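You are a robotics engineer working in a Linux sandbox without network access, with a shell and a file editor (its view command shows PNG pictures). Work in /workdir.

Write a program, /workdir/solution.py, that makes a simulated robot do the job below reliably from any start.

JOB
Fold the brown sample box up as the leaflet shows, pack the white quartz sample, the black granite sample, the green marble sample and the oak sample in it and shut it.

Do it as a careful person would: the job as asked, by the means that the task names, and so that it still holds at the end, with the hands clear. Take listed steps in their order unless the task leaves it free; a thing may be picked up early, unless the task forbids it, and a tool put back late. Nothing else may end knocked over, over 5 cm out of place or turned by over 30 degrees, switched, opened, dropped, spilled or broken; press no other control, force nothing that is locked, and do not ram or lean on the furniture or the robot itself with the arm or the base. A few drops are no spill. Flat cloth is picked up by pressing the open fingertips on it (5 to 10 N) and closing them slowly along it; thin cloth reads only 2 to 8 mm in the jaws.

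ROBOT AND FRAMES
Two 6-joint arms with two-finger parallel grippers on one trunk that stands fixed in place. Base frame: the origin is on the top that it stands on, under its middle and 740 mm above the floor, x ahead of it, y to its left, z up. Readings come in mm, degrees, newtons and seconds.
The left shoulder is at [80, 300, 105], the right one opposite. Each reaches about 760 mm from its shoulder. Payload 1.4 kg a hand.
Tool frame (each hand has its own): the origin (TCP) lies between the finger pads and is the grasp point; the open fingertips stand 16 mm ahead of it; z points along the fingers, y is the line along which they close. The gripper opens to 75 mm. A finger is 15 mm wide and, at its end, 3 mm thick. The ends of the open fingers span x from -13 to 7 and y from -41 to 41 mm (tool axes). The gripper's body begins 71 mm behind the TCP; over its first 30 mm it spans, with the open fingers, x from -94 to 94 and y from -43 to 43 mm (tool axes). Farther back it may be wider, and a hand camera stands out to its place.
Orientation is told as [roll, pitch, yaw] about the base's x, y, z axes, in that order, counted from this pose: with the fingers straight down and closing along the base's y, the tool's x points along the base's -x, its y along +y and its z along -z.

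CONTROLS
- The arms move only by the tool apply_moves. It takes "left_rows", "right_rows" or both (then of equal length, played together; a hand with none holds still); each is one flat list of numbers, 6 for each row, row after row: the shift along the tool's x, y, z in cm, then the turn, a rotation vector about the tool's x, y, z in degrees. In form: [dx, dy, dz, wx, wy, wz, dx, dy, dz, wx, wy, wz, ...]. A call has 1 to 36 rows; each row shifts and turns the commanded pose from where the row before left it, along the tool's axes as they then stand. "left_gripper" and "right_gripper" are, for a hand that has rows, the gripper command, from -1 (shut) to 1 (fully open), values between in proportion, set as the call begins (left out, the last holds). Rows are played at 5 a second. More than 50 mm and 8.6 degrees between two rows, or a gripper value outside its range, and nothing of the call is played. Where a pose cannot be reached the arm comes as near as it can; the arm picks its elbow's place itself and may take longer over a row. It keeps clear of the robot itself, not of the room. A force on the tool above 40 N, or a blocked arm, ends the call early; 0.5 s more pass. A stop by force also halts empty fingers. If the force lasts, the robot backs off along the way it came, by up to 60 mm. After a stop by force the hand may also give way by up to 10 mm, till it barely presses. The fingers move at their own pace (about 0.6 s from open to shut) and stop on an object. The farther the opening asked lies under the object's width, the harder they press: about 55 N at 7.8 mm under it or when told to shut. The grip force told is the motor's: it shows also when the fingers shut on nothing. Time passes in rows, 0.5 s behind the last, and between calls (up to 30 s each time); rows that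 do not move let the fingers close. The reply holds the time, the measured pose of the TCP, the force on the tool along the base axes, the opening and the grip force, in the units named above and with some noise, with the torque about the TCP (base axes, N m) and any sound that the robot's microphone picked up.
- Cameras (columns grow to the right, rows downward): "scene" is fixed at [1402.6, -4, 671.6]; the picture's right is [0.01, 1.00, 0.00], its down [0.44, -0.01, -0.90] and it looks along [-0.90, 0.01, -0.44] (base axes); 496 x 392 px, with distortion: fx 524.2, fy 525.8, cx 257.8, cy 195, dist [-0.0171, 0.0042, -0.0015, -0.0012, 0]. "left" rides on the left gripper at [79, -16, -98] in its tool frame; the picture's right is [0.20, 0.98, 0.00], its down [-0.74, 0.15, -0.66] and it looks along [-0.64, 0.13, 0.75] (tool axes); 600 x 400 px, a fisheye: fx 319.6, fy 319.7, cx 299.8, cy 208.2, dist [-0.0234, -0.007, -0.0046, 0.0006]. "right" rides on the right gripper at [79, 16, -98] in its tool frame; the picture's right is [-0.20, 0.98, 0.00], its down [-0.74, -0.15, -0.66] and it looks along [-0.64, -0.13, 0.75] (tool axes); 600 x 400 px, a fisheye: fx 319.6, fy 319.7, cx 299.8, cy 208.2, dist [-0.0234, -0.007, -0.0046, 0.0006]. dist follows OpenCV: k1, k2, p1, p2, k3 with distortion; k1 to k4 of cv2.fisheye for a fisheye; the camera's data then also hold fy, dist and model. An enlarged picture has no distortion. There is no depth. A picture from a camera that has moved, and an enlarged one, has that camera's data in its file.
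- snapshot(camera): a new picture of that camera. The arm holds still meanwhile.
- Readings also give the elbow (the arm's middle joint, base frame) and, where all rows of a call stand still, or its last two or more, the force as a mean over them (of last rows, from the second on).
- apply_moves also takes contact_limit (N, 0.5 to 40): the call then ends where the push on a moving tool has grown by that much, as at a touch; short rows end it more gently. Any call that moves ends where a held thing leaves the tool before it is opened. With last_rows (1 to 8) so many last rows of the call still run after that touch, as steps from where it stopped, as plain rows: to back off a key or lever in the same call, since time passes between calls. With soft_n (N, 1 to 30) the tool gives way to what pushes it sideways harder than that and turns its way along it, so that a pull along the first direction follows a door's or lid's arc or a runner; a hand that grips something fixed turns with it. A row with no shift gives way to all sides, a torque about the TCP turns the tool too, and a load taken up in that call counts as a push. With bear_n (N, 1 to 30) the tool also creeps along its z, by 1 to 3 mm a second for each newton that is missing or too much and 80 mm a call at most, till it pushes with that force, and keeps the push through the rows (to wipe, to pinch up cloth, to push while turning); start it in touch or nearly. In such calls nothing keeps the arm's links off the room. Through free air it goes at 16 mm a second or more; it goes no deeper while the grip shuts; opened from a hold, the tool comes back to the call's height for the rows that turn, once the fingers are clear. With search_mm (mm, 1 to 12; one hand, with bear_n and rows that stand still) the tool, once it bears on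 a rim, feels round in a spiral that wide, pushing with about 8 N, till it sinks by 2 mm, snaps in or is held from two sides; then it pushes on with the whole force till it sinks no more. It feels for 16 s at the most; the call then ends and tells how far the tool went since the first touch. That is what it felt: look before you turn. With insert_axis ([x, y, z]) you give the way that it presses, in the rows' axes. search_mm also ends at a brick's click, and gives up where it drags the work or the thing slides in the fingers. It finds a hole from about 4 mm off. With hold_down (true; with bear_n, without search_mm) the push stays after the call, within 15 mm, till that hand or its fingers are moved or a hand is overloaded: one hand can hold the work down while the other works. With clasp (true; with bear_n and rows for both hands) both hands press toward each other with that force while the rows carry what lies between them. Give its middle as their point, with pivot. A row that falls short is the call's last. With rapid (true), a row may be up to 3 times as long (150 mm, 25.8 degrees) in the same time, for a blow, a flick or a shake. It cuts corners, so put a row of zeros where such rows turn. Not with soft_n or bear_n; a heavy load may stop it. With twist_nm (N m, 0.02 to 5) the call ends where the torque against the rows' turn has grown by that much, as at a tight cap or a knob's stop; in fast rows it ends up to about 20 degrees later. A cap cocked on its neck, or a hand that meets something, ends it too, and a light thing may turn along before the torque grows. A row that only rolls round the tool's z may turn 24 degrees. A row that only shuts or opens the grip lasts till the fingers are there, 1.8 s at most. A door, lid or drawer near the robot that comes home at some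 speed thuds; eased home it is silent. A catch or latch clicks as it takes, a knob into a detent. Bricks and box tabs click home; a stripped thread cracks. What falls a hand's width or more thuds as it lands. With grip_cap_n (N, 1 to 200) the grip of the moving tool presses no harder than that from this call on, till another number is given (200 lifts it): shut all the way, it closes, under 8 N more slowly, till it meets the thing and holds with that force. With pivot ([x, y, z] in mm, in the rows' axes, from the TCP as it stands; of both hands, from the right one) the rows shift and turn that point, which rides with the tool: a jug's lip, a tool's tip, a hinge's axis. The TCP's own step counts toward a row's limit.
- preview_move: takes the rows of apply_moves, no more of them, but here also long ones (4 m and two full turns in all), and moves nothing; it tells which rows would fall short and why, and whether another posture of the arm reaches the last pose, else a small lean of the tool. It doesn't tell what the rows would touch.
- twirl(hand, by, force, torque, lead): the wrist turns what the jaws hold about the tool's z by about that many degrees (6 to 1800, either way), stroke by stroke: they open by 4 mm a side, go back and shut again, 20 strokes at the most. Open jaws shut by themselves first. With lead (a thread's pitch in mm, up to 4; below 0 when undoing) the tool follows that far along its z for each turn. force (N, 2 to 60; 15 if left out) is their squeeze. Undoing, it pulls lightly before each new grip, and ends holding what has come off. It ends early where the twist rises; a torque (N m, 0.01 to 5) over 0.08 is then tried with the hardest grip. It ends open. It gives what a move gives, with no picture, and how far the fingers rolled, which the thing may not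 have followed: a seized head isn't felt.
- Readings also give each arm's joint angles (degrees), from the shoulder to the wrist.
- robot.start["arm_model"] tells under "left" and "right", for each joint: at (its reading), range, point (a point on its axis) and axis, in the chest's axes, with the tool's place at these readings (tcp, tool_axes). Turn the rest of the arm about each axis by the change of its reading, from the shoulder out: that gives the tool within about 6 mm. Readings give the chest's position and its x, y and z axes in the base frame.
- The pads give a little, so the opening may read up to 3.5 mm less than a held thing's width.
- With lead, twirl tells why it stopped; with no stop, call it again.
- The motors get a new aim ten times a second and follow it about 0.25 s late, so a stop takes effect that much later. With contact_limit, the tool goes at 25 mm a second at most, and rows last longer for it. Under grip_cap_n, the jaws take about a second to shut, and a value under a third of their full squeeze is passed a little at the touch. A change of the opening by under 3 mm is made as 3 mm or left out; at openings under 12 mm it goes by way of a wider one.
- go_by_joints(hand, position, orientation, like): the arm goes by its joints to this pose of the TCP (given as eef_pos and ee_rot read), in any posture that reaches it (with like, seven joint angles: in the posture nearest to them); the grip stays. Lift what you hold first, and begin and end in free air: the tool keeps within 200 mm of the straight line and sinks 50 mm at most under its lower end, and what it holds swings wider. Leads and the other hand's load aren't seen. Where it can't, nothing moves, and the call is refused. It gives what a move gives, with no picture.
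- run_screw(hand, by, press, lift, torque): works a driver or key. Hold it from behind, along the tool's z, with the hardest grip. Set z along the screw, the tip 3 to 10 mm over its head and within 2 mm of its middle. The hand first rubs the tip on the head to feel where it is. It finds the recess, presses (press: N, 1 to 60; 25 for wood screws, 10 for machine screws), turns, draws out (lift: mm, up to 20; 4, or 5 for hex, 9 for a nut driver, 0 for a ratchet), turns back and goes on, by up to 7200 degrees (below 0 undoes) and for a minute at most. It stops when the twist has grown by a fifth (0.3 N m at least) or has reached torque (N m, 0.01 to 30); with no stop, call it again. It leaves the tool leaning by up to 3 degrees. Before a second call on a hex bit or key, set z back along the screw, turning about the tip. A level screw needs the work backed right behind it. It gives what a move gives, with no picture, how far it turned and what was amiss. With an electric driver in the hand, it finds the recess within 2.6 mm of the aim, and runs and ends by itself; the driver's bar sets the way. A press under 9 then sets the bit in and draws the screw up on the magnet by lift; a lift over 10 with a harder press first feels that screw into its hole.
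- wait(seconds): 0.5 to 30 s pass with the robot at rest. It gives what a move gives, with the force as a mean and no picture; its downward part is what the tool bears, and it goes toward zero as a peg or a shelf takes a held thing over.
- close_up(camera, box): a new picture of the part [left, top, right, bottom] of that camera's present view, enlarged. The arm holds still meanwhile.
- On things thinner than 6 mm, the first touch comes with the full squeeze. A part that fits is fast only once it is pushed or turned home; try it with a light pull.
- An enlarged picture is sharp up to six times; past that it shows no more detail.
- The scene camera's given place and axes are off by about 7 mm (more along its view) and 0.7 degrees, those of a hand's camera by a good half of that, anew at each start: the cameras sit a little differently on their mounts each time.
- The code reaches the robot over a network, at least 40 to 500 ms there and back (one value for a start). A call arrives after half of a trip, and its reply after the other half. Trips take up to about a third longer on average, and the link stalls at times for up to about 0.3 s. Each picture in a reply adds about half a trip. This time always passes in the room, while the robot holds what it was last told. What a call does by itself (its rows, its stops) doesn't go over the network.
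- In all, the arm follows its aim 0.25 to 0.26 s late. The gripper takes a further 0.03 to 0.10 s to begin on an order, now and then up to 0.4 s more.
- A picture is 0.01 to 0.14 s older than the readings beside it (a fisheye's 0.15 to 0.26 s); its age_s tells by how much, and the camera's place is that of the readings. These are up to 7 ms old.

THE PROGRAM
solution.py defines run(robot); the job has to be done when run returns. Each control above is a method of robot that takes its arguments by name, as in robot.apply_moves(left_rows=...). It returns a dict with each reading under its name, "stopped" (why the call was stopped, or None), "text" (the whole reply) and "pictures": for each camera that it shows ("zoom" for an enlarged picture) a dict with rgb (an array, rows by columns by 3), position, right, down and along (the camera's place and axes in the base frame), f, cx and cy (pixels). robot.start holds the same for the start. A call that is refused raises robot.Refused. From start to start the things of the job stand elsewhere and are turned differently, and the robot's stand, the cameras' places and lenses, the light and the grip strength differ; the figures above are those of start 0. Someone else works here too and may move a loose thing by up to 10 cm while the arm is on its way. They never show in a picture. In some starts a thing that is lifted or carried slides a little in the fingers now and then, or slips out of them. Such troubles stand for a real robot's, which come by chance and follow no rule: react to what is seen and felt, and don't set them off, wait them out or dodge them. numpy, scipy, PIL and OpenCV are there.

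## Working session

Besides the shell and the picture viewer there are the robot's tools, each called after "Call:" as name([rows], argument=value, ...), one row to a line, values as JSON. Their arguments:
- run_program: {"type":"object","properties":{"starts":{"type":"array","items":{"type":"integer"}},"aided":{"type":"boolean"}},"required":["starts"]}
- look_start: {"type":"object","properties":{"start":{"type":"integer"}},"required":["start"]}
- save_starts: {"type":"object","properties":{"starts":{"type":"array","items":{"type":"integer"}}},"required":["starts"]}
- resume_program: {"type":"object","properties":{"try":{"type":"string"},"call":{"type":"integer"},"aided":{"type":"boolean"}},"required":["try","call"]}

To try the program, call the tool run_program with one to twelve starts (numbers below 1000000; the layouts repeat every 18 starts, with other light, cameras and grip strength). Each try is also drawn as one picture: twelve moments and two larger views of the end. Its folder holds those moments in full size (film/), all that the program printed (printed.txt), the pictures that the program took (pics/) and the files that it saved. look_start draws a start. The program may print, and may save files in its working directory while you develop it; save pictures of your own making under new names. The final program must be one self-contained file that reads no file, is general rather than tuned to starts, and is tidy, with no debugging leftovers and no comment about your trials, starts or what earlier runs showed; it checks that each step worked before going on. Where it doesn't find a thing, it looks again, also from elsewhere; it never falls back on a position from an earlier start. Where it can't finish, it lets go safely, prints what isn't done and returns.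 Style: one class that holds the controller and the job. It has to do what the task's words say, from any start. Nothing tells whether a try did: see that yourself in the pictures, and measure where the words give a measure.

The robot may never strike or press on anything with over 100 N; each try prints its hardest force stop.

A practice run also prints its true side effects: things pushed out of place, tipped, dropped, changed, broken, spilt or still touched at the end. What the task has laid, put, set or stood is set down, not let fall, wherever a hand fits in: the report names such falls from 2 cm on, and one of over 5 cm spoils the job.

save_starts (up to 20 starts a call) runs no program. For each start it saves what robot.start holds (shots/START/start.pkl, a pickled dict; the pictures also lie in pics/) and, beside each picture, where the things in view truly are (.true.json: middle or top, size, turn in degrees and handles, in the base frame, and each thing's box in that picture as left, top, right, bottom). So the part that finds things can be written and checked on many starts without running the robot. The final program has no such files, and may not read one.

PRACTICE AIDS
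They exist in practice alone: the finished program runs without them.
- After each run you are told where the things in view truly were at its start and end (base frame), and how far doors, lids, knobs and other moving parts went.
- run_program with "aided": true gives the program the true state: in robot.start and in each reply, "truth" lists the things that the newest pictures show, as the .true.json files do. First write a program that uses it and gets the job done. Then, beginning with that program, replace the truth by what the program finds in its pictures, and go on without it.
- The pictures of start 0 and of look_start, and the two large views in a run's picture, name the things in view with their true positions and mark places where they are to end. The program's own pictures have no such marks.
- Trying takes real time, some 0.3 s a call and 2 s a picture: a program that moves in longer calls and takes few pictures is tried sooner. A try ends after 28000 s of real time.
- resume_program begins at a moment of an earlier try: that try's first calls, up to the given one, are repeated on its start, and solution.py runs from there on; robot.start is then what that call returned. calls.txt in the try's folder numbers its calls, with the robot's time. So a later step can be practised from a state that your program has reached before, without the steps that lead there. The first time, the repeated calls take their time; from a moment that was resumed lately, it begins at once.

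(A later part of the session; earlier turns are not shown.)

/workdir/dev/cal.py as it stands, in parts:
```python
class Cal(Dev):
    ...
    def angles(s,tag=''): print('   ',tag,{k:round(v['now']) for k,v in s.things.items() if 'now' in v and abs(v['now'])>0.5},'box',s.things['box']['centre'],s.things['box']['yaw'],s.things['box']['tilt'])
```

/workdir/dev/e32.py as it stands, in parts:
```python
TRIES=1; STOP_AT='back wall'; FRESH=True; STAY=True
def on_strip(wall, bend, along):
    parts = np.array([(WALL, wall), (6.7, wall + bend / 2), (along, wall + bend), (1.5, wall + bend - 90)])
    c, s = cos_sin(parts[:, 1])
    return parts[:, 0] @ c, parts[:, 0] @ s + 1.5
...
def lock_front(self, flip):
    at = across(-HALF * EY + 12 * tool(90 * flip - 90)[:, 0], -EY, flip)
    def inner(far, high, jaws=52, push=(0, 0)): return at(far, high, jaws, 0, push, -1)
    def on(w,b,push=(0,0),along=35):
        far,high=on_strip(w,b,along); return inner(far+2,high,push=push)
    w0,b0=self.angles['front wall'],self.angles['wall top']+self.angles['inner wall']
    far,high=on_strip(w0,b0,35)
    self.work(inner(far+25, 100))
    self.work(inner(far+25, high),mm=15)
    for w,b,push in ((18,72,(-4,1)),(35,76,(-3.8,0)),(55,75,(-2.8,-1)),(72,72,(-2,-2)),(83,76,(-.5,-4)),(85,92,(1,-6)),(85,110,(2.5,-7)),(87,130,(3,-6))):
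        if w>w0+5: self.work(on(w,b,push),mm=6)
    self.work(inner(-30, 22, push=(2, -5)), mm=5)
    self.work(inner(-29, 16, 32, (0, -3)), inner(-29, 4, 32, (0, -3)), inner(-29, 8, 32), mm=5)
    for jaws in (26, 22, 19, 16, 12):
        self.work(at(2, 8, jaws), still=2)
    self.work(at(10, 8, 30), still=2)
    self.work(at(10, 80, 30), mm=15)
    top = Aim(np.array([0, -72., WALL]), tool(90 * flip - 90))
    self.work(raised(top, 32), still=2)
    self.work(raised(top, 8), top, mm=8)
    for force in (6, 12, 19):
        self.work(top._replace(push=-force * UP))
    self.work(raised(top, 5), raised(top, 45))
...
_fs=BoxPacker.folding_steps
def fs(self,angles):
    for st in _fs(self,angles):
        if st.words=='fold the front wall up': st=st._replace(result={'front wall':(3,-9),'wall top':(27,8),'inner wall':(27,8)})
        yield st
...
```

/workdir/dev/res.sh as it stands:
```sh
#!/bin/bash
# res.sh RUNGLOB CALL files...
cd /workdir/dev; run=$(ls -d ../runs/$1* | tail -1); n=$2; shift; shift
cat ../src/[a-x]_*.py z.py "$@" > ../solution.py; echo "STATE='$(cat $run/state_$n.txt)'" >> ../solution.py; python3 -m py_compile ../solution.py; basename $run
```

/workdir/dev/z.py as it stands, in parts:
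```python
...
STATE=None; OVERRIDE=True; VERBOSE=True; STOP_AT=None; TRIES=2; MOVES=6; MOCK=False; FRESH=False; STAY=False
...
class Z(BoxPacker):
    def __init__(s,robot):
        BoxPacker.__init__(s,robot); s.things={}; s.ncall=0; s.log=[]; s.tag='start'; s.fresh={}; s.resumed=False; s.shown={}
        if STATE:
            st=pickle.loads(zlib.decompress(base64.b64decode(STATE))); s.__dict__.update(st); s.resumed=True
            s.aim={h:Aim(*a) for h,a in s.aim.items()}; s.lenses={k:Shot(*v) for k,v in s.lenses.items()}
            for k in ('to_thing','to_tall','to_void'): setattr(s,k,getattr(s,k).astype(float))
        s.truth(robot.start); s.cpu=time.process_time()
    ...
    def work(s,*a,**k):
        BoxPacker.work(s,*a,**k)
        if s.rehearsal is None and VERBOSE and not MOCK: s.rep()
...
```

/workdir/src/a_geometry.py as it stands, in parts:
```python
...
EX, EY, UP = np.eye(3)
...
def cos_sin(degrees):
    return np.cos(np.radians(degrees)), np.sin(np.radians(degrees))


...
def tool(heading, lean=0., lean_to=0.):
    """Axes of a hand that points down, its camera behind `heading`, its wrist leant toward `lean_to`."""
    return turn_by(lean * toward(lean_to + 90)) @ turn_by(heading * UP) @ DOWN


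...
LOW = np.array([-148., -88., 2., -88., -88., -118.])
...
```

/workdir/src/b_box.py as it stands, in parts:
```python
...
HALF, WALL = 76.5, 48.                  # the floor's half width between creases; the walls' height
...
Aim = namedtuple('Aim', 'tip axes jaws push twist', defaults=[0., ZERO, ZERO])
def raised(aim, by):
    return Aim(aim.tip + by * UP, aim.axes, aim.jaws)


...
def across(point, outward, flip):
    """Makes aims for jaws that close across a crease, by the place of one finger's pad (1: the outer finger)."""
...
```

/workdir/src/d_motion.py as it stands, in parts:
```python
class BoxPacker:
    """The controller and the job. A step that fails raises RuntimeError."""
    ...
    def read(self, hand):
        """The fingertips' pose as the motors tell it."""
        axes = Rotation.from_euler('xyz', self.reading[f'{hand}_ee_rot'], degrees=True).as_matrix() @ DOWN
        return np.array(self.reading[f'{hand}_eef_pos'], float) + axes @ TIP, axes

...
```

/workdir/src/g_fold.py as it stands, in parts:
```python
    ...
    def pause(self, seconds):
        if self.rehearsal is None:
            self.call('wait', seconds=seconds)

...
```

```bash
cd /workdir && python3 - <<'EOF'
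s=open('dev/e32.py').read()
s=s.replace("FRESH=True; ","")
s=s.replace("(6.7, wall + bend / 2)","(6.7, wall + min(bend, 100))")
s=s.replace("{'front wall':(3,-9),'wall top':(27,8),'inner wall':(27,8)}","{'wall top':(62,35)}")
s=s.replace("((18,72,(-4,1)),(35,76,(-3.8,0)),(55,75,(-2.8,-1)),(72,72,(-2,-2)),(83,76,(-.5,-4)),(85,92,(1,-6)),(85,110,(2.5,-7)),(87,130,(3,-6)))",
 "((18,82,(-3.5,1.5)),(35,82,(-3.5,.5)),(55,80,(-2.5,-.5)),(72,80,(-2,-1.5)),(83,82,(-.5,-3)),(85,95,(1,-5)),(85,110,(2.5,-7)),(87,130,(3,-6)))")
open('dev/e32.py','w').write(s)
EOF
dev/res.sh 064_start0 275 e32.py; tail -3 runs/064_start0/calls.txt
```

```text
064_start0
248 626.2 s apply_moves
249 626.6 s snapshot
250 628.0 s close_up
```

```bash
cd /workdir && cat > dev/res.sh <<'EOF'
#!/bin/bash
# res.sh RUNGLOB STATECALL[:CALL] files...
cd /workdir/dev; run=$(ls -d ../runs/$1* | tail -1); n=${2%%:*}; c=${2##*:}; shift; shift
cat ../src/[a-x]_*.py z.py "$@" > ../solution.py; echo "NCALL=$c" >> ../solution.py; echo "STATE='$(cat $run/state_$n.txt)'" >> ../solution.py; python3 -m py_compile ../solution.py; basename $run
EOF
sed -i 's/s.__dict__.update(st); s.resumed=True/s.__dict__.update(st); s.resumed=True; s.ncall=NCALL; s.fresh={}/' dev/z.py
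cat > dev/last.sh <<'EOF'
#!/bin/bash
# last.sh [N lines] : printed output of the newest run
cd /workdir; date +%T; head -${1:-60} $(ls -d runs/* | tail -1)/printed.txt | cut -c1-190
EOF
chmod +x dev/last.sh; dev/res.sh 064_start0 275:250 e32.py
```

```text
064_start0
```

Call:
resume_program(try="064_start0", call=250, aided=true)

```text
start 0: the program ran to its end; ended at 703 s after 39 calls; force stops 0; side effects: none; picture: runs/065_start0/film.png
truly, at the start (base frame, mm): brown sample box middle [181.0, -24.0, 2.0], turned 44.0 degrees; white quartz sample middle [527.0, 187.0, 14.0], turned -154.0 degrees; brown sample box inside top [179.0, -23.0, 3.0], turned 44.0 degrees; black granite sample middle [410.0, 230.0, 14.0], turned -154.0 degrees; green marble sample middle [458.0, 147.0, 14.0], turned -146.0 degrees; oak sample middle [479.0, 270.0, 14.0], turned -153.0 degrees; blue sample tray middle [469.0, 209.0, 6.0], turned -150.0 degrees; brown sample box inner wall middle [288.0, -136.0, 2.0], turned to 0.0 degrees (shut 90.0, open 0.0); brown sample box wall top middle [269.0, -116.0, 2.0], turned to -0.0 degrees (shut 90.0, open 0.0); brown sample box front wall middle [250.0, -97.0, 2.0], turned to -0.0 degrees (shut 90.0, open 0.0); brown sample box left front ear middle [179.0, -167.0, 2.0], turned to -0.0 degrees (shut 90.0, open 0.0); brown sample box right back ear middle [183.0, 118.0, 2.0], turned to 0.0 degrees (shut 90.0, open 0.0); brown sample box right front ear middle [324.0, -28.0, 2.0], turned to -0.0 degrees (shut 90.0, open 0.0); brown sample box right side middle [253.0, 46.0, 2.0], turned to -0.0 degrees (shut 90.0, open 0.0); brown sample box right lid wing middle [107.0, 182.0, 2.0], turned to 0.0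 degrees (shut 90.0, open 0.0); brown sample box left side middle [108.0, -94.0, 2.0], turned to -0.0 degrees (shut 90.0, open 0.0)
truly, at the end (base frame, mm): brown sample box middle [308.0, 52.0, 2.0], turned 43.0 degrees; white quartz sample middle [527.0, 187.0, 14.0], turned -154.0 degrees; brown sample box inside top [307.0, 53.0, 3.0], turned 43.0 degrees; black granite sample middle [410.0, 230.0, 14.0], turned -154.0 degrees; green marble sample middle [458.0, 147.0, 14.0], turned -146.0 degrees; oak sample middle [479.0, 270.0, 14.0], turned -153.0 degrees; brown sample box left front ear middle [318.0, -43.0, 34.0], turned to 82.9 degrees (shut 90.0, open 0.0); brown sample box left side middle [246.0, -5.0, 24.0], turned to 71.3 degrees (shut 90.0, open 0.0); brown sample box inner wall middle [401.0, -49.0, 30.0], turned to 0.8 degrees (shut 90.0, open 0.0); brown sample box front wall middle [376.0, -22.0, 2.0], turned to 0.0 degrees (shut 90.0, open 0.0); brown sample box right front ear middle [406.0, 25.0, 30.0], turned to 63.7 degrees (shut 90.0, open 0.0); brown sample box wall top middle [393.0, -41.0, 5.0], turned to 65.6 degrees (shut 90.0, open 0.0); brown sample box left back ear middle [215.0, 66.0, 33.0], turned to 90.5 degrees (shut 90.0, open 0.0); brown sample box right side middle [367.0, 106.0, 25.0], turned to 80.5 degrees (shut 90.0, open 0.0); brown sample box right back ear middle [299.0, 141.0, 30.0], turned to 92.3 degrees (shut 90.0, open 0.0); brown sample box back wall middle [240.0, 126.0, 2.0], turned to 0.0 degrees (shut 90.0, open 0.0)
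truly, parts that move: brown sample box inner wall turns from 90 (shut) to 0 (open) degrees: 0 at the start, 0 to 14.3 on the way, 0.8 at the end; brown sample box wall top turns from 90 (shut) to 0 (open) degrees: -0 at the start, -0 to 113.1 on the way, 65.6 at the end; brown sample box front wall turns from 90 (shut) to 0 (open) degrees: -0 at the start, -0 to 11.6 on the way, 0 at the end; brown sample box left front ear turns from 90 (shut) to 0 (open) degrees: -0 at the start, -0 to 89.4 on the way, 82.9 at the end; brown sample box right back ear turns from 90 (shut) to 0 (open) degrees: 0 at the start, 0 to 92.3 on the way, 92.3 at the end; brown sample box right front ear turns from 90 (shut) to 0 (open) degrees: -0 at the start, -0 to 70.2 on the way, 63.7 at the end; brown sample box right side turns from 90 (shut) to 0 (open) degrees: -0 at the start, -0 to 80.5 on the way, 80.5 at the end; brown sample box right lid wing turns from 90 (shut) to 0 (open) degrees: 0 at the start, 0 to 0 on the way, 0 at the end
167
[258 647s]    -11,-194,99 e1,-0,-1 F-0,-0,1 op52 H0,-1,-16 | | box 5,-4,1
[259 649s]    -12,-194,40 e-0,-1,0 F0,0,-0 op52 H0,-1,-16 | | box 5,-4,1
[260 651s]    -11,-128,59 e1,16,2 F-0,1,1 op52 H0,-3,-16 | | box 5,-4,1
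[261 653s]    -13,-109,67 e-1,17,0 F-0,0,0 op52 H0,-3,-16 | | box 5,-4,1
[262 655s]    -12,-91,69 e-0,12,-2 F-0,0,0 op52 H0,-3,-17 | | box 5,-4,1
[263 656s]    -12,-74,65 e0,10,-3 F-0,0,-0 op52 H0,-1,-15 | | box 5,-4,1
[264 658s]    -12,-70,53 e-0,0,-9 F-0,0,0 op52 H0,-1,-15 | | box 5,-4,1
[265 659s]    -12,-76,41 e0,-9,-10 F0,0,-1 op52 H0,0,-15 | | box 5,-4,1
[266 661s]    -13,-84,26 e-1,-16,-16 F-0,-0,-1 op52 H0,1,-15 | | box 5,-4,1
[267 662s]    -13,-90,14 e-1,-19,-15 F-0,-0,0 op52 H0,1,-16 | | box 5,-4,1
[268 664s]    -13,-87,10 e-1,-14,-12 F0,0,-0 op52 H-0,1,-15 | | box 5,-4,1
[269 666s]    -14,-65,5 e-2,-1,-3 F0,0,1 op32 H-0,-0,-15 | | box 5,-4,1
[270 668s]    -14,-67,5 e-2,-1,-3 F0,0,1 op26 H-0,-0,-15 | LFE=87 | box 5,-4,1
[271 669s]    -14,-68,6 e-2,-0,-2 F0,-0,1 op22 H-0,-0,-15 | | box 5,-4,1
[272 671s]    -13,-68,6 e-1,1,-2 F0,-0,1 op19 H-0,-0,-15 | LFE=89 | box 5,-4,1
[273 672s]    -13,-70,8 e-1,0,-0 F0,-0,0 op16 H-0,-0,-15 | LS=71 | box 5,-4,1
[274 674s]    -12,-72,8 e-0,0,0 F-0,-0,-0 op12 H-0,-0,-15 | | box 5,-4,1
[275 675s]    -12,-72,8 e-0,-0,0 F-0,0,-0 op30 H-0,-0,-15 | LFE=83 | box 5,-4,1
[276 677s]    -13,-73,78 e-1,-1,-2 F-0,0,1 op30 H-0,-0,-15 | | box 5,-4,1
[277 679s]    -0,-72,79 e-0,0,-1 F0,0,1 op0 H-0,-0,-15 | | box 5,-4,1
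[278 680s]    -1,-72,51 e-1,-0,3 F-0,0,-1 op0 H-0,-0,-15 | | box 5,-4,1
[279 682s]    0,-73,34 e0,-1,-14 F-0,0,-1 op0 H-0,-0,-15 | | box 5,-4,1
[280 683s]    0,-74,18 e0,-2,-30 F-0,0,-1 op0 H-0,-0,-15 | | box 5,-4,1
[281 684s]    -2,-73,2 e-2,-1,-46 F-0,0,-2 op0 H-0,-0,-15 | RFE=64 | box 5,-4,1
[282 687s]    -0,-73,93 e-0,-1,0 F0,0,-0 op0 H-0,-0,-15 | | box 5,-4,1
[286 695s] track at 308,52,43 err -3,-3,-1 s0.33/334 r0.34/296 FW 87/0 WT 86/66 IW 98/1 LS 90/71 RFE 90/64
[286 695s] measure True 2 s0.33/334 r0.34/296 FW -6 IW 24
[286 695s] inspect at 308,52,43 err -3,-3,-1 s0.33/334 r0.34/296 FW -6/0 WT 86/66 IW 24/1 LS 90/71 RFE 90/64
[286 695s] OVERRIDE angles
[289 700s] track at 308,52,43 err -3,-4,-1 s0.62/373 r0.50/301
[289 700s] measure True 2 s0.61/372 r0.50/301 FW 0 WT 66 IW 0 LS 72 LFE 84 RS 81 RFE 63
[289 700s] inspect at 308,52,43 err -3,-4,-1 s0.61/372 r0.50/301 FW 0/0 WT 66/66 IW 0/1 LS 72/71 LFE 84/83 RS 81/80 RFE 63/64
[289 700s] STEP lock the front wall cpu 10
[289 700s] END cpu 10
```

```bash
cd /workdir && python3 - <<'EOF'
s=open('dev/e32.py').read()
s=s.replace("    self.work(inner(far+25, high),mm=15)\n","    self.work(inner(far+25, high-3),mm=15)\n    self.work(on(w0,b0,along=30),on(w0+8,b0+8,(-2,.8),along=31),mm=6)\n")
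open('dev/e32.py','w').write(s)
EOF
dev/res.sh 064_start0 275:250 e32.py
```

```text
064_start0
```

Call:
resume_program(try="064_start0", call=250, aided=true)

```text
start 0: the program ran to its end; ended at 704 s after 40 calls; force stops 0; side effects: none; picture: runs/066_start0/film.png
truly, at the start (base frame, mm): brown sample box middle [181.0, -24.0, 2.0], turned 44.0 degrees; white quartz sample middle [527.0, 187.0, 14.0], turned -154.0 degrees; brown sample box inside top [179.0, -23.0, 3.0], turned 44.0 degrees; black granite sample middle [410.0, 230.0, 14.0], turned -154.0 degrees; green marble sample middle [458.0, 147.0, 14.0], turned -146.0 degrees; oak sample middle [479.0, 270.0, 14.0], turned -153.0 degrees; blue sample tray middle [469.0, 209.0, 6.0], turned -150.0 degrees; brown sample box inner wall middle [288.0, -136.0, 2.0], turned to 0.0 degrees (shut 90.0, open 0.0); brown sample box wall top middle [269.0, -116.0, 2.0], turned to -0.0 degrees (shut 90.0, open 0.0); brown sample box front wall middle [250.0, -97.0, 2.0], turned to -0.0 degrees (shut 90.0, open 0.0); brown sample box left front ear middle [179.0, -167.0, 2.0], turned to -0.0 degrees (shut 90.0, open 0.0); brown sample box right back ear middle [183.0, 118.0, 2.0], turned to 0.0 degrees (shut 90.0, open 0.0); brown sample box right front ear middle [324.0, -28.0, 2.0], turned to -0.0 degrees (shut 90.0, open 0.0); brown sample box right side middle [253.0, 46.0, 2.0], turned to -0.0 degrees (shut 90.0, open 0.0); brown sample box right lid wing middle [107.0, 182.0, 2.0], turned to 0.0 degrees (shut 90.0, open 0.0); brown sample box left side middle [108.0, -94.0, 2.0], turned to -0.0 degrees (shut 90.0, open 0.0)
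truly, at the end (base frame, mm): brown sample box middle [308.0, 52.0, 2.0], turned 43.0 degrees; white quartz sample middle [527.0, 187.0, 14.0], turned -154.0 degrees; brown sample box inside top [307.0, 53.0, 3.0], turned 43.0 degrees; black granite sample middle [410.0, 230.0, 14.0], turned -154.0 degrees; green marble sample middle [458.0, 147.0, 14.0], turned -146.0 degrees; oak sample middle [479.0, 270.0, 14.0], turned -153.0 degrees; brown sample box left front ear middle [318.0, -43.0, 33.0], turned to 82.9 degrees (shut 90.0, open 0.0); brown sample box left side middle [246.0, -5.0, 24.0], turned to 71.6 degrees (shut 90.0, open 0.0); brown sample box inner wall middle [400.0, -49.0, 30.0], turned to 0.7 degrees (shut 90.0, open 0.0); brown sample box front wall middle [376.0, -22.0, 2.0], turned to 0.0 degrees (shut 90.0, open 0.0); brown sample box right front ear middle [406.0, 26.0, 30.0], turned to 64.2 degrees (shut 90.0, open 0.0); brown sample box wall top middle [393.0, -41.0, 5.0], turned to 65.6 degrees (shut 90.0, open 0.0); brown sample box left back ear middle [215.0, 66.0, 33.0], turned to 90.5 degrees (shut 90.0, open 0.0); brown sample box right side middle [367.0, 107.0, 25.0], turned to 80.4 degrees (shut 90.0, open 0.0); brown sample box right back ear middle [299.0, 142.0, 30.0], turned to 92.3 degrees (shut 90.0, open 0.0); brown sample box back wall middle [239.0, 126.0, 2.0], turned to 0.0 degrees (shut 90.0, open 0.0)
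truly, parts that move: brown sample box inner wall turns from 90 (shut) to 0 (open) degrees: 0 at the start, 0 to 2.8 on the way, 0.7 at the end; brown sample box wall top turns from 90 (shut) to 0 (open) degrees: -0 at the start, -0 to 85.2 on the way, 65.6 at the end; brown sample box front wall turns from 90 (shut) to 0 (open) degrees: -0 at the start, -0 to 6.2 on the way, 0 at the end; brown sample box left front ear turns from 90 (shut) to 0 (open) degrees: -0 at the start, -0 to 89 on the way, 82.9 at the end; brown sample box right back ear turns from 90 (shut) to 0 (open) degrees: 0 at the start, 0 to 92.3 on the way, 92.3 at the end; brown sample box right front ear turns from 90 (shut) to 0 (open) degrees: -0 at the start, -0 to 67.3 on the way, 64.2 at the end; brown sample box right side turns from 90 (shut) to 0 (open) degrees: -0 at the start, -0 to 80.5 on the way, 80.4 at the end; brown sample box right lid wing turns from 90 (shut) to 0 (open) degrees: 0 at the start, 0 to 0 on the way, 0 at the end
    -11,-194,38 e1,-1,1 F-0,0,-0 op52 H0,-1,-17 | | box 4,-3,1
[260 651s]    -13,-153,44 e-1,5,-2 F0,1,2 op52 H0,-2,-16 | FW=6 WT=85 | box 4,-3,1
[261 653s]    -13,-128,58 e-1,16,1 F0,1,1 op52 H0,-3,-17 | FW=-0 WT=66 | box 4,-3,1
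[262 654s]    -13,-110,64 e-1,17,-3 F0,0,2 op52 H0,-3,-17 | | box 4,-3,1
[263 656s]    -12,-91,68 e-0,12,-3 F0,0,1 op52 H0,-3,-17 | | box 4,-3,1
[264 658s]    -12,-74,64 e0,9,-4 F0,0,-0 op52 H0,-2,-16 | | box 4,-3,1
[265 659s]    -12,-70,56 e0,0,-5 F0,0,-1 op52 H0,-1,-16 | | box 4,-3,1
[266 661s]    -12,-75,40 e-0,-8,-11 F0,-0,-1 op52 H-0,0,-15 | | box 4,-3,1
[267 662s]    -13,-84,25 e-1,-16,-16 F-0,-0,-1 op52 H-0,1,-15 | | box 4,-3,1
[268 664s]    -13,-90,16 e-1,-19,-13 F-0,-0,-1 op52 H-0,1,-15 | | box 4,-3,1
[269 665s]    -13,-87,10 e-1,-14,-12 F0,0,-0 op52 H-0,1,-15 | | box 4,-3,1
[270 667s]    -14,-66,5 e-2,-3,-3 F0,0,1 op32 H-0,-0,-15 | | box 4,-3,1
[271 669s]    -13,-67,6 e-1,-1,-2 F0,0,1 op26 H-0,-0,-15 | LFE=86 | box 4,-3,1
[272 670s]    -13,-67,6 e-1,0,-2 F0,-0,1 op22 H-0,-0,-15 | | box 4,-3,1
[273 672s]    -12,-68,8 e-0,1,0 F0,0,-0 op19 H-0,-0,-15 | LFE=89 | box 4,-3,1
[274 674s]    -12,-70,8 e0,1,-0 F0,-0,-0 op16 H-0,-0,-15 | | box 4,-3,1
[275 675s]    -12,-72,8 e0,0,0 F0,0,-0 op12 H-0,-0,-15 | | box 4,-3,1
[276 677s]    -13,-72,8 e-1,-1,-0 F0,0,0 op30 H-0,-0,-15 | LFE=83 | box 4,-3,1
[277 678s]    -12,-71,78 e0,0,-2 F-0,0,1 op30 H-0,-0,-15 | | box 4,-3,1
[278 680s]    -1,-71,78 e-1,1,-2 F0,-0,1 op0 H-0,-0,-15 | | box 4,-3,1
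[279 682s]    -1,-72,49 e-1,-0,1 F-0,0,-0 op0 H-0,-0,-15 | | box 4,-3,1
[280 683s]    -1,-73,34 e-1,-1,-14 F-0,0,-0 op0 H-0,-0,-15 | | box 4,-3,1
[281 684s]    -1,-72,18 e-1,0,-30 F-0,-0,-1 op0 H-0,-0,-15 | | box 4,-3,1
[282 686s]    -2,-73,2 e-2,-1,-46 F-0,-0,-2 op0 H-0,-0,-15 | RFE=64 | box 4,-3,1
[283 688s]    -0,-73,93 e-0,-1,0 F0,0,-0 op0 H-0,-0,-15 | | box 4,-3,1
[287 696s] track at 308,52,43 err -0,-1,0 s0.31/351 r0.33/268 FW 90/0 WT 87/66 IW 101/1 LS 90/72 RFE 90/64
[287 696s] measure True 2 s0.31/350 r0.33/269 FW -3 IW 21
[287 696s] inspect at 308,52,43 err -0,-1,0 s0.31/350 r0.33/269 FW -3/0 WT 87/66 IW 21/1 LS 90/72 RFE 90/64
[287 696s] OVERRIDE angles
[290 702s] track at 308,52,43 err -4,-3,-1 s0.61/375 r0.51/291
[290 702s] measure True 2 s0.61/375 r0.50/291 FW 0 WT 63 IW 3 LS 72 LFE 84 RS 81 RFE 63
[290 702s] inspect at 308,52,43 err -4,-3,-1 s0.61/375 r0.50/291 FW 0/0 WT 63/66 IW 3/1 LS 72/72 LFE 84/83 RS 81/80 RFE 63/64
[290 702s] STEP lock the front wall cpu 10
[290 702s] END cpu 10
```

```bash
cd /workdir
cat > dev/e33.py <<'EOF'
def lift_front(self, flip):
    at = across(-HALF * EY, -EY, flip)
    def held(wall, strip, jaws=0., force=0.):
        (c, s), (far, high) = cos_sin(wall), 26 * np.array(cos_sin(strip))
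        return at(WALL * c + far, WALL * s + high + 1.5, jaws, 0, (-force * s, force * c), 0)
    wall = self.angles['front wall']; strip = wall + self.angles['wall top'] + self.angles['inner wall']
    self.work(raised(held(wall, strip, 44), 50))
    self.work(held(wall, strip, 44), mm=15)
    self.work(held(wall, 90), still=3)
    for angle in np.linspace(wall, 90, 7)[1:]:
        self.work(held(angle, 90, 0, 4), mm=8)
    self.pause(5)
    self.work(held(70, 90, 0, 2), held(45, 90), mm=10)
    self.work(held(45, 95, 44), still=2)
    self.work(raised(held(45, 95, 44), 45))
Z.lift_front=lift_front
def fs(self,angles):
    for st in _fs(self,angles):
        if st.words=='fold the front wall up':
            yield st._replace(words='crease the top',result={'wall top':(62,30)})
            st=st._replace(script=self.lift_front,holds=partial(presses,[(0,5)],15))
        yield st
Z.folding_steps=fs
EOF
dev/res.sh 064_start0 275:250 e32.py e33.py
```

```text
064_start0
```

Call:
resume_program(try="064_start0", call=250, aided=true)

```text
start 0: the program ran to its end; ended at 757 s after 64 calls; force stops 0; side effects: none; picture: runs/067_start0/film.png
truly, at the start (base frame, mm): brown sample box middle [181.0, -24.0, 2.0], turned 44.0 degrees; white quartz sample middle [527.0, 187.0, 14.0], turned -154.0 degrees; brown sample box inside top [179.0, -23.0, 3.0], turned 44.0 degrees; black granite sample middle [410.0, 230.0, 14.0], turned -154.0 degrees; green marble sample middle [458.0, 147.0, 14.0], turned -146.0 degrees; oak sample middle [479.0, 270.0, 14.0], turned -153.0 degrees; blue sample tray middle [469.0, 209.0, 6.0], turned -150.0 degrees; brown sample box inner wall middle [288.0, -136.0, 2.0], turned to 0.0 degrees (shut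 90.0, open 0.0); brown sample box wall top middle [269.0, -116.0, 2.0], turned to -0.0 degrees (shut 90.0, open 0.0); brown sample box front wall middle [250.0, -97.0, 2.0], turned to -0.0 degrees (shut 90.0, open 0.0); brown sample box left front ear middle [179.0, -167.0, 2.0], turned to -0.0 degrees (shut 90.0, open 0.0); brown sample box right back ear middle [183.0, 118.0, 2.0], turned to 0.0 degrees (shut 90.0, open 0.0); brown sample box right front ear middle [324.0, -28.0, 2.0], turned to -0.0 degrees (shut 90.0, open 0.0); brown sample box right side middle [253.0, 46.0, 2.0], turned to -0.0 degrees (shut 90.0, open 0.0); brown sample box right lid wing middle [107.0, 182.0, 2.0], turned to 0.0 degrees (shut 90.0, open 0.0); brown sample box left side middle [108.0, -94.0, 2.0], turned to -0.0 degrees (shut 90.0, open 0.0)
truly, at the end (base frame, mm): brown sample box middle [310.0, 51.0, 2.0], turned 43.0 degrees; white quartz sample middle [527.0, 187.0, 14.0], turned -154.0 degrees; brown sample box inside top [308.0, 52.0, 3.0], turned 43.0 degrees; black granite sample middle [410.0, 230.0, 14.0], turned -154.0 degrees; green marble sample middle [458.0, 147.0, 14.0], turned -146.0 degrees; oak sample middle [479.0, 270.0, 14.0], turned -153.0 degrees; brown sample box inner wall middle [378.0, -22.0, 66.0], turned to 1.5 degrees (shut 90.0, open 0.0); brown sample box left front ear middle [324.0, -41.0, 30.0], turned to 83.0 degrees (shut 90.0, open 0.0); brown sample box left side middle [251.0, -4.0, 25.0], turned to 80.5 degrees (shut 90.0, open 0.0); brown sample box wall top middle [383.0, -28.0, 41.0], turned to 57.6 degrees (shut 90.0, open 0.0); brown sample box front wall middle [373.0, -17.0, 20.0], turned to 48.0 degrees (shut 90.0, open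 0.0); brown sample box right front ear middle [402.0, 29.0, 30.0], turned to 78.1 degrees (shut 90.0, open 0.0); brown sample box left back ear middle [220.0, 67.0, 30.0], turned to 90.5 degrees (shut 90.0, open 0.0); brown sample box right side middle [369.0, 106.0, 25.0], turned to 79.8 degrees (shut 90.0, open 0.0); brown sample box right back ear middle [300.0, 140.0, 30.0], turned to 92.2 degrees (shut 90.0, open 0.0); brown sample box back wall middle [241.0, 124.0, 2.0], turned to 0.0 degrees (shut 90.0, open 0.0)
truly, parts that move: brown sample box inner wall turns from 90 (shut) to 0 (open) degrees: 0 at the start, -8.4 to 11.5 on the way, 1.5 at the end; brown sample box wall top turns from 90 (shut) to 0 (open) degrees: -0 at the start, -0 to 104.9 on the way, 57.6 at the end; brown sample box front wall turns from 90 (shut) to 0 (open) degrees: -0 at the start, -0 to 86.1 on the way, 48 at the end; brown sample box left front ear turns from 90 (shut) to 0 (open) degrees: -0 at the start, -0 to 115.9 on the way, 83 at the end; brown sample box right back ear turns from 90 (shut) to 0 (open) degrees: 0 at the start, 0 to 92.3 on the way, 92.2 at the end; brown sample box right front ear turns from 90 (shut) to 0 (open) degrees: -0 at the start, -0 to 111.5 on the way, 78.1 at the end; brown sample box right side turns from 90 (shut) to 0 (open) degrees: -0 at the start, -0 to 91 on the way, 79.8 at the end; brown sample box right lid wing turns from 90 (shut) to 0 (open) degrees: 0 at the start, 0 to 0 on the way, 0 at the end
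3,1
[287 705s]    -11,-74,63 e1,-3,1 F0,1,-4 op52 H0,-0,-15 | FW=80 WT=76 IW=5 LS=76 LFE=108 RS=76 RFE=107 | box 5,-3,1
[288 707s]    -11,-71,54 e1,-4,3 F0,-1,-6 op52 H0,-1,-17 | FW=83 WT=84 LS=84 LFE=116 RS=84 RFE=112 | box 5,-3,1
[289 708s]    -11,-75,46 e1,-7,5 F0,-2,-9 op52 H0,1,-16 | FW=80 WT=94 IW=10 LS=92 LFE=114 RS=91 RFE=101 | box 5,-3,1
[290 710s]    -11,-75,45 e1,-3,16 F1,-3,-12 op52 H-0,2,-15 | | box 5,-3,1
[291 711s]    -11,-74,44 e1,-2,22 F1,-2,-14 op52 H-0,1,-16 | | box 5,-3,1
[292 713s]    -11,-68,45 e1,-5,37 F1,1,-15 op33 H-0,-0,-16 | RFE=90 | box 5,-3,1
[293 715s]    -11,-69,46 e1,-3,38 F1,1,-15 op26 H-0,-0,-16 | FW=83 IW=8 | box 5,-3,1
[294 716s]    -11,-70,46 e1,-3,38 F1,1,-15 op23 H-0,-0,-15 | | box 5,-3,1
[295 718s]    -11,-71,46 e1,-2,38 F1,1,-15 op20 H-0,-0,-16 | LFE=111 | box 5,-3,1
[296 720s]    -11,-72,46 e1,-1,38 F1,1,-15 op19 H-0,-0,-15 | | box 5,-3,1
[297 722s]    -11,-75,47 e1,-2,39 F1,1,-15 op12 H-0,-0,-15 | FW=86 IW=3 LFE=106 | box 5,-3,1
[298 723s]    -10,-82,47 e2,-11,39 F1,2,-15 op30 H-0,-0,-15 | | box 5,-3,1
[299 725s]    -13,-78,76 e-1,-7,-4 F0,1,2 op30 H-0,-1,-16 | FW=71 WT=67 LS=81 LFE=85 RS=81 RFE=86 | box 5,-3,1
[300 727s]    -1,-76,79 e-1,-4,-1 F0,1,0 op0 H-0,-0,-15 | FW=60 LFE=83 RFE=82 | box 5,-3,1
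[301 729s]    0,-76,59 e0,-4,11 F0,1,-4 op0 H-0,-1,-16 | FW=57 WT=89 | box 5,-3,1
[302 730s]    0,-76,53 e0,-4,5 F0,1,-8 op0 H-0,-1,-16 | WT=97 IW=6 LS=84 LFE=88 RS=86 RFE=85 | box 5,-3,1
[303 731s]    1,-75,48 e1,-3,-0 F0,1,-12 op0 H0,-1,-16 | FW=54 WT=105 LS=90 LFE=92 RS=91 RFE=88 | box 5,-3,1
[304 733s]    0,-75,47 e0,-3,-1 F0,1,-18 op0 H0,-0,-16 | | box 5,-3,1
[305 735s]    0,-75,91 e0,-3,-2 F-0,0,1 op0 H0,-1,-16 | FW=48 WT=58 IW=2 LS=80 LFE=83 RS=80 RFE=78 | box 5,-3,1
[309 743s] track at 310,51,43 err -4,-3,-1 s0.37/351 r0.33/314 FW 82/48 WT 86/58 IW 98/2 RS 90/80 RFE 90/78
[309 743s] measure True 2 s0.36/354 r0.34/314 FW 48 IW -9
[309 743s] inspect at 310,51,43 err -4,-4,-1 s0.36/354 r0.34/314 FW 48/48 WT 86/58 IW -9/2 RS 90/80 RFE 90/78
[309 743s] OVERRIDE angles
[312 749s] track at 310,51,43 err -3,-4,-1 s0.61/355 r0.51/274
[312 749s] measure False 2 s0.62/355 r0.52/275 FW 48 WT 51 IW 9 LS 81 LFE 81 RS 78 RFE 78
[314 756s] measure True 3 s0.63/351 r0.53/274 r0.51/340 FW 48 WT 51 IW 9 LS 81 LFE 84 RS 78 RFE 78
[314 756s] inspect at 310,51,43 err -4,-4,-1 s0.63/351 r0.53/274 r0.51/340 FW 48/48 WT 51/58 IW 9/2 LS 81/80 LFE 84/83 RS 78/80 RFE 78/78
[314 756s] STEP lock the front wall cpu 20
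[314 756s] END cpu 20
```

```bash
cd /workdir && dev/last.sh 42
```

```text
08:19:32
[250 628s] STEP fold the front wall up cpu 0
[250 628s] DO fold the front wall up  right (1,) room 16 hold 0,5,2 z-0,-44,-90 up0,-44
[253 632s] track at 305,54,43 err -3,-3,-1 s0.61/368 l0.40/249
[257 642s] track at 305,54,43 err -3,-3,-1 s0.61/276 r0.47/141
[258 646s]    0,-136,74 e0,-1,-1 F0,0,0 op44 H-1,-1,-16 | | box 4,-0,1
[259 648s]    -0,-136,26 e-0,-2,0 F0,0,-0 op44 H-1,-1,-16 | | box 4,-0,1
[260 649s]    -1,-126,27 e-1,-1,-1 F0,0,0 op2 H-1,-1,-16 | WT=85 IW=4 | box 4,-0,1
[261 650s]    -2,-122,41 e-2,1,1 F0,1,4 op2 H-0,-1,-15 | FW=16 WT=72 IW=2 | box 4,-0,0
[262 652s]    -0,-116,54 e-0,2,2 F0,1,2 op2 H-0,-2,-15 | FW=34 WT=57 IW=-1 RS=78 | box 5,-1,1
[263 653s]    -0,-109,61 e-0,1,-1 F0,2,3 op2 H-0,-2,-15 | FW=44 WT=49 IW=-4 RS=74 RFE=72 | box 5,-1,1
[264 655s]    -0,-103,66 e-0,-3,-4 F0,4,3 op2 H-0,-2,-15 | FW=52 WT=44 RFE=74 | box 4,-2,1
[265 656s]    0,-93,71 e0,-4,-3 F0,4,2 op2 H-0,-3,-15 | FW=66 WT=32 IW=-7 RS=71 RFE=80 | box 4,-2,0
[266 657s]    1,-84,73 e1,-8,-2 F0,5,1 op2 H-0,-3,-15 | FW=76 WT=25 RFE=84 | box 4,-2,0
[268 665s]    0,-111,63 e0,-0,2 F-0,0,-1 op2 H-0,-0,-15 | FW=50 WT=42 IW=-1 RFE=72 | box 5,-2,1
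[269 667s]    0,-110,63 e0,-2,2 F-0,0,-1 op44 H-0,-0,-15 | FW=42 RFE=68 | box 5,-2,1
[270 668s]    0,-110,106 e0,-2,-1 F-0,0,0 op44 H-0,-0,-15 | | box 5,-2,1
[274 674s] track at 307,53,43 err -3,-3,-1 s0.49/342 r0.38/263 WT 63/42
[274 674s] measure True 2 s0.49/342 r0.38/264 FW 33
[274 674s] inspect at 307,53,43 err -3,-3,-1 s0.49/342 r0.38/264 FW 33/42 WT 63/42
[274 674s] STEP lock the front wall cpu 6
[274 674s] DO lock the front wall  right (1,) room 17 hold 0,25,2 z-0,-62,-79 up-44,44
[277 683s] track at 307,53,43 err -3,-3,-1 s0.52/343 l0.45/204
[281 692s] track at 309,51,43 err -5,-1,-1 s0.42/283 r0.35/152
[282 696s]    -11,-169,99 e1,-2,-1 F-0,0,0 op52 H0,-1,-16 | | box 5,-3,1
[283 698s]    -12,-168,73 e0,-1,1 F0,0,-0 op52 H0,-1,-16 | | box 5,-3,1
[284 700s]    -12,-123,74 e0,6,-1 F-0,1,1 op52 H0,-2,-17 | FW=52 WT=59 RFE=73 | box 5,-3,1
[285 702s]    -11,-97,73 e1,6,1 F-0,1,-1 op52 H0,-3,-17 | FW=63 WT=72 IW=3 RFE=80 | box 5,-3,1
[286 704s]    -11,-81,69 e1,3,1 F0,1,-2 op52 H0,-3,-17 | FW=75 LFE=97 RFE=98 | box 5,-3,1
[287 705s]    -11,-74,63 e1,-3,1 F0,1,-4 op52 H0,-0,-15 | FW=80 WT=76 IW=5 LS=76 LFE=108 RS=76 RFE=107 | box 5,-3,1
[288 707s]    -11,-71,54 e1,-4,3 F0,-1,-6 op52 H0,-1,-17 | FW=83 WT=84 LS=84 LFE=116 RS=84 RFE=112 | box 5,-3,1
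[289 708s]    -11,-75,46 e1,-7,5 F0,-2,-9 op52 H0,1,-16 | FW=80 WT=94 IW=10 LS=92 LFE=114 RS=91 RFE=101 | box 5,-3,1
[290 710s]    -11,-75,45 e1,-3,16 F1,-3,-12 op52 H-0,2,-15 | | box 5,-3,1
[291 711s]    -11,-74,44 e1,-2,22 F1,-2,-14 op52 H-0,1,-16 | | box 5,-3,1
[292 713s]    -11,-68,45 e1,-5,37 F1,1,-15 op33 H-0,-0,-16 | RFE=90 | box 5,-3,1
[293 715s]    -11,-69,46 e1,-3,38 F1,1,-15 op26 H-0,-0,-16 | FW=83 IW=8 | box 5,-3,1
[294 716s]    -11,-70,46 e1,-3,38 F1,1,-15 op23 H-0,-0,-15 | | box 5,-3,1
[295 718s]    -11,-71,46 e1,-2,38 F1,1,-15 op20 H-0,-0,-16 | LFE=111 | box 5,-3,1
[296 720s]    -11,-72,46 e1,-1,38 F1,1,-15 op19 H-0,-0,-15 | | box 5,-3,1
[297 722s]    -11,-75,47 e1,-2,39 F1,1,-15 op12 H-0,-0,-15 | FW=86 IW=3 LFE=106 | box 5,-3,1
[298 723s]    -10,-82,47 e2,-11,39 F1,2,-15 op30 H-0,-0,-15 | | box 5,-3,1
[299 725s]    -13,-78,76 e-1,-7,-4 F0,1,2 op30 H-0,-1,-16 | FW=71 WT=67 LS=81 LFE=85 RS=81 RFE=86 | box 5,-3,1
[300 727s]    -1,-76,79 e-1,-4,-1 F0,1,0 op0 H-0,-0,-15 | FW=60 LFE=83 RFE=82 | box 5,-3,1
```

```bash
cd /workdir
cat > dev/e34.py <<'EOF'
TRIES=1; STOP_AT='back wall'; STAY=True
def on_strip(wall, bend, along):
    parts = np.array([(54.5, wall), (along, wall + bend), (1.5, wall + bend - 90)])
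    c, s = cos_sin(parts[:, 1])
    return parts[:, 0] @ c, parts[:, 0] @ s + 1.5
def turn_over(self, flip):
    at = across(-HALF * EY, -EY, flip)
    def held(wall, jaws=0., force=0.):
        c, s = cos_sin(wall)
        return at(54.5 * c, 54.5 * s + 20, jaws, 0, (force * s, -force * c), 0)
    far, high = on_strip(self.angles['front wall'], 0, 44)
    self.work(at(far + 14, 110, 50))
    self.work(at(far + 14, high - 12, 50), mm=15)
    self.work(at(far - 10, high - 2, 50, 0, (-1, 0)), at(25, 78, 50, 0, (-1.5, 0)), at(12, 76, 24, 0, (-1.5, 0)), mm=10)
    self.work(held(86, 0, -2), still=3)
    for wall, force in ((72, 1.5), (58, 3.5), (44, 4.5), (30, 5), (15, 6), (3, 7)):
        self.work(held(wall, 0, force), mm=8)
    self.pause(4)
    self.work(held(20, 0, 2), held(40), held(60, 0, -2), held(42), mm=10)
    self.work(held(42, 30), still=2)
    self.work(raised(held(42, 30), 45))
def lock_front(self, flip):
    at = across(-HALF * EY + 12 * tool(90 * flip - 90)[:, 0], -EY, flip)
    def inner(far, high, jaws=52, push=(0, 0)): return at(far, high, jaws, 0, push, -1)
    def on(w,b,push=(0,0),along=35):
        far,high=on_strip(w,b,along); return inner(far+2,high,push=push)
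    w0,b0=self.angles['front wall'],self.angles['wall top']+self.angles['inner wall']
    far,high=on_strip(w0,b0,32)
    self.work(inner(far+25, 110))
    self.work(inner(far+25, high),mm=15)
    self.work(on(w0,b0,along=32),mm=8)
    for w,b,push in ((55,60,(-1,0)),(70,66,(-1.5,-1)),(83,75,(-1,-2)),(86,90,(0,-3.5)),(86,110,(1.5,-4)),(87,130,(2,-4))):
        if w>w0+5: self.work(on(w,b,push),mm=6)
    self.work(inner(-28, 26, push=(2, -4)), mm=5)
    self.work(inner(-27, 16, 36, (0, -3)), inner(-27, 4, 36, (0, -3)), inner(-27, 8, 36), mm=5)
    for jaws in (26, 22, 19, 16, 12):
        self.work(at(2, 8, jaws), still=2)
    self.work(at(10, 8, 30), still=2)
    self.work(at(10, 80, 30), mm=15)
    top = Aim(np.array([0, -72., WALL]), tool(90 * flip - 90))
    self.work(raised(top, 32), still=2)
    self.work(raised(top, 8), top, mm=8)
    for force in (6, 12, 19):
        self.work(top._replace(push=-force * UP))
    self.work(raised(top, 5), raised(top, 45))
Z.lock_front=lock_front; Z.turn_over=turn_over
_fs=BoxPacker.folding_steps
def fs(self,angles):
    for st in _fs(self,angles):
        yield st
        if st.words=='fold the front wall up': yield st._replace(words='turn the top over',script=self.turn_over,result={'inner wall':(48,25),'front wall':(40,15)})
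Z.folding_steps=fs
EOF
dev/res.sh 061_start0 243 e34.py
```

```text
061_start0
```

Call:
resume_program(try="061_start0", call=243, aided=true)

```text
start 0: the program ran to its end; ended at 718 s after 50 calls; force stops 0; side effects: none; picture: runs/068_start0/film.png
truly, at the start (base frame, mm): brown sample box middle [181.0, -24.0, 2.0], turned 44.0 degrees; white quartz sample middle [527.0, 187.0, 14.0], turned -154.0 degrees; brown sample box inside top [179.0, -23.0, 3.0], turned 44.0 degrees; black granite sample middle [410.0, 230.0, 14.0], turned -154.0 degrees; green marble sample middle [458.0, 147.0, 14.0], turned -146.0 degrees; oak sample middle [479.0, 270.0, 14.0], turned -153.0 degrees; blue sample tray middle [469.0, 209.0, 6.0], turned -150.0 degrees; brown sample box inner wall middle [288.0, -136.0, 2.0], turned to 0.0 degrees (shut 90.0, open 0.0); brown sample box wall top middle [269.0, -116.0, 2.0], turned to -0.0 degrees (shut 90.0, open 0.0); brown sample box front wall middle [250.0, -97.0, 2.0], turned to -0.0 degrees (shut 90.0, open 0.0); brown sample box left front ear middle [179.0, -167.0, 2.0], turned to -0.0 degrees (shut 90.0, open 0.0); brown sample box right back ear middle [183.0, 118.0, 2.0], turned to 0.0 degrees (shut 90.0, open 0.0); brown sample box right front ear middle [324.0, -28.0, 2.0], turned to -0.0 degrees (shut 90.0, open 0.0); brown sample box right side middle [253.0, 46.0, 2.0], turned to -0.0 degrees (shut 90.0, open 0.0); brown sample box right lid wing middle [107.0, 182.0, 2.0], turned to 0.0 degrees (shut 90.0, open 0.0); brown sample box left side middle [108.0, -94.0, 2.0], turned to -0.0 degrees (shut 90.0, open 0.0)
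truly, at the end (base frame, mm): brown sample box middle [316.0, 45.0, 2.0], turned 43.0 degrees; white quartz sample middle [527.0, 187.0, 14.0], turned -154.0 degrees; brown sample box inside top [315.0, 46.0, 3.0], turned 43.0 degrees; black granite sample middle [410.0, 230.0, 14.0], turned -154.0 degrees; green marble sample middle [458.0, 147.0, 14.0], turned -146.0 degrees; oak sample middle [479.0, 270.0, 14.0], turned -153.0 degrees; brown sample box left front ear middle [328.0, -50.0, 33.0], turned to 82.8 degrees (shut 90.0, open 0.0); brown sample box inner wall middle [407.0, -53.0, 48.0], turned to 45.1 degrees (shut 90.0, open 0.0); brown sample box wall top middle [400.0, -45.0, 24.0], turned to 1.2 degrees (shut 90.0, open 0.0); brown sample box left side middle [255.0, -13.0, 24.0], turned to 71.6 degrees (shut 90.0, open 0.0); brown sample box front wall middle [384.0, -27.0, 12.0], turned to 26.1 degrees (shut 90.0, open 0.0); brown sample box right front ear middle [418.0, 24.0, 33.0], turned to 67.3 degrees (shut 90.0, open 0.0); brown sample box left back ear middle [224.0, 58.0, 33.0], turned to 90.5 degrees (shut 90.0, open 0.0); brown sample box right side middle [378.0, 103.0, 24.0], turned to 69.5 degrees (shut 90.0, open 0.0); brown sample box right back ear middle [311.0, 138.0, 33.0], turned to 92.2 degrees (shut 90.0, open 0.0); brown sample box back wall middle [248.0, 118.0, 2.0], turned to 0.1 degrees (shut 90.0, open 0.0)
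truly, parts that move: brown sample box inner wall turns from 90 (shut) to 0 (open) degrees: 0 at the start, -0.2 to 82.2 on the way, 45.1 at the end; brown sample box wall top turns from 90 (shut) to 0 (open) degrees: -0 at the start, -3.8 to 13.8 on the way, 1.2 at the end; brown sample box front wall turns from 90 (shut) to 0 (open) degrees: -0 at the start, -0.1 to 89 on the way, 26.1 at the end; brown sample box left front ear turns from 90 (shut) to 0 (open) degrees: -0 at the start, -0 to 89.2 on the way, 82.8 at the end; brown sample box right back ear turns from 90 (shut) to 0 (open) degrees: 0 at the start, 0 to 92.3 on the way, 92.2 at the end; brown sample box right front ear turns from 90 (shut) to 0 (open) degrees: -0 at the start, -0 to 96.9 on the way, 67.3 at the end; brown sample box right side turns from 90 (shut) to 0 (open) degrees: -0 at the start, -0 to 70.9 on the way, 69.5 at the end; brown sample box right lid wing turns from 90 (shut) to 0 (open) degrees: 0 at the start, 0 to 0 on the way, 0 at the end
1,-16 | FW=44 IW=32 RFE=67 | box 5,-4,1
[258 642s]    1,-128,46 e1,-4,-1 F-0,-2,-4 op2 H-1,1,-15 | FW=28 IW=47 | box 5,-4,1
[259 643s]    1,-134,29 e1,-5,-5 F-0,-1,-4 op2 H-1,0,-16 | FW=10 IW=67 | box 5,-4,1
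[260 644s]    1,-134,19 e1,-3,-4 F-0,0,-5 op2 H-1,-0,-15 | FW=-0 WT=9 IW=81 | box 5,-4,1
[262 652s]    0,-118,58 e0,-1,2 F-0,0,-1 op2 H-1,-0,-15 | FW=46 WT=1 IW=43 | box 5,-6,1
[263 654s]    -1,-118,56 e-1,-1,-0 F-0,0,0 op30 H-1,-0,-15 | FW=36 | box 5,-6,1
[264 655s]    -1,-117,98 e-1,-0,-3 F-0,0,1 op30 H-1,-0,-15 | FW=24 | box 5,-6,1
[268 662s] track at 312,48,43 err -4,-3,-1 s0.48/355 r0.38/276
[268 662s] measure True 2 s0.48/356 r0.38/276 IW 45 FW 24
[268 662s] inspect at 312,48,43 err -4,-3,-1 s0.48/356 r0.38/276 FW 24/24 IW 45/45
[268 662s] STEP fold the front wall up cpu 7
[268 662s] DO fold the front wall up  right (1,) room 18 hold 0,25,2 z-0,-62,-79 up-44,44
[271 670s] track at 312,48,43 err -4,-3,-1 s0.49/345 l0.38/207
[275 680s] track at 314,46,43 err -6,-1,-1 s0.38/245 r0.41/155
[276 684s]    -1,-162,65 e-1,1,-1 F-0,0,1 op40 H-0,-1,-16 | | box 5,-3,1
[277 686s]    -1,-163,3 e-1,-0,6 F0,0,-2 op40 H-0,-0,-15 | FW=0 WT=-4 IW=21 | box 5,-3,1
[278 688s]    -2,-101,3 e-2,51,-1 F-1,5,-4 op40 H-0,-7,-15 | FW=22 WT=2 IW=49 RFE=84 | box 6,-5,1
[279 690s]    -4,-90,11 e-4,60,-5 F-1,2,1 op40 H-0,-7,-15 | FW=42 IW=40 RFE=97 | box 6,-5,1
[280 692s]    -4,-85,15 e-4,59,-12 F-0,3,0 op40 H-0,-7,-15 | FW=54 IW=36 RFE=74 | box 6,-5,1
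[281 694s]    -1,-152,15 e-1,11,-3 F-0,-2,1 op40 H-1,1,-14 | FW=17 IW=40 RFE=67 | box 6,-5,1
[282 696s]    -1,-154,4 e-1,10,0 F-0,-2,0 op40 H-1,1,-14 | FW=8 | box 6,-5,1
[283 697s]    -2,-124,5 e-2,30,-2 F-0,1,-0 op40 H-1,-2,-14 | FW=13 | box 6,-5,1
[284 699s]    -5,-117,29 e-5,29,-1 F0,-0,2 op40 H-1,-2,-14 | FW=23 | box 6,-5,1
[285 700s]    -3,-113,49 e-3,24,-3 F-0,0,2 op40 H-1,-2,-15 | FW=30 | box 6,-5,1
[286 702s]    -2,-104,65 e-2,13,-7 F-0,0,2 op40 H-0,-1,-15 | FW=38 IW=44 | box 6,-5,1
[287 704s]    -2,-84,78 e-2,6,-7 F-0,1,2 op40 H-1,-0,-14 | FW=52 IW=49 RFE=72 | box 6,-5,1
[288 706s]    -1,-42,83 e-1,0,-4 F-0,1,1 op40 H-0,0,-14 | FW=70 WT=5 IW=63 RFE=82 | box 6,-5,1
[289 708s]    -1,-137,98 e-1,-0,-5 F-0,0,2 op40 H-1,1,-14 | FW=26 WT=1 IW=45 RFE=67 | box 6,-5,1
[293 716s] track at 316,45,43 err -5,-2,-1 s0.39/361 r0.39/320 FW 51/26
[293 716s] measure True 2 s0.39/361 r0.39/320 FW 24
[293 716s] inspect at 316,45,43 err -5,-2,-1 s0.39/361 r0.39/320 FW 24/26
[293 716s] STEP fold the front wall up cpu 13
[293 716s] END cpu 13
```

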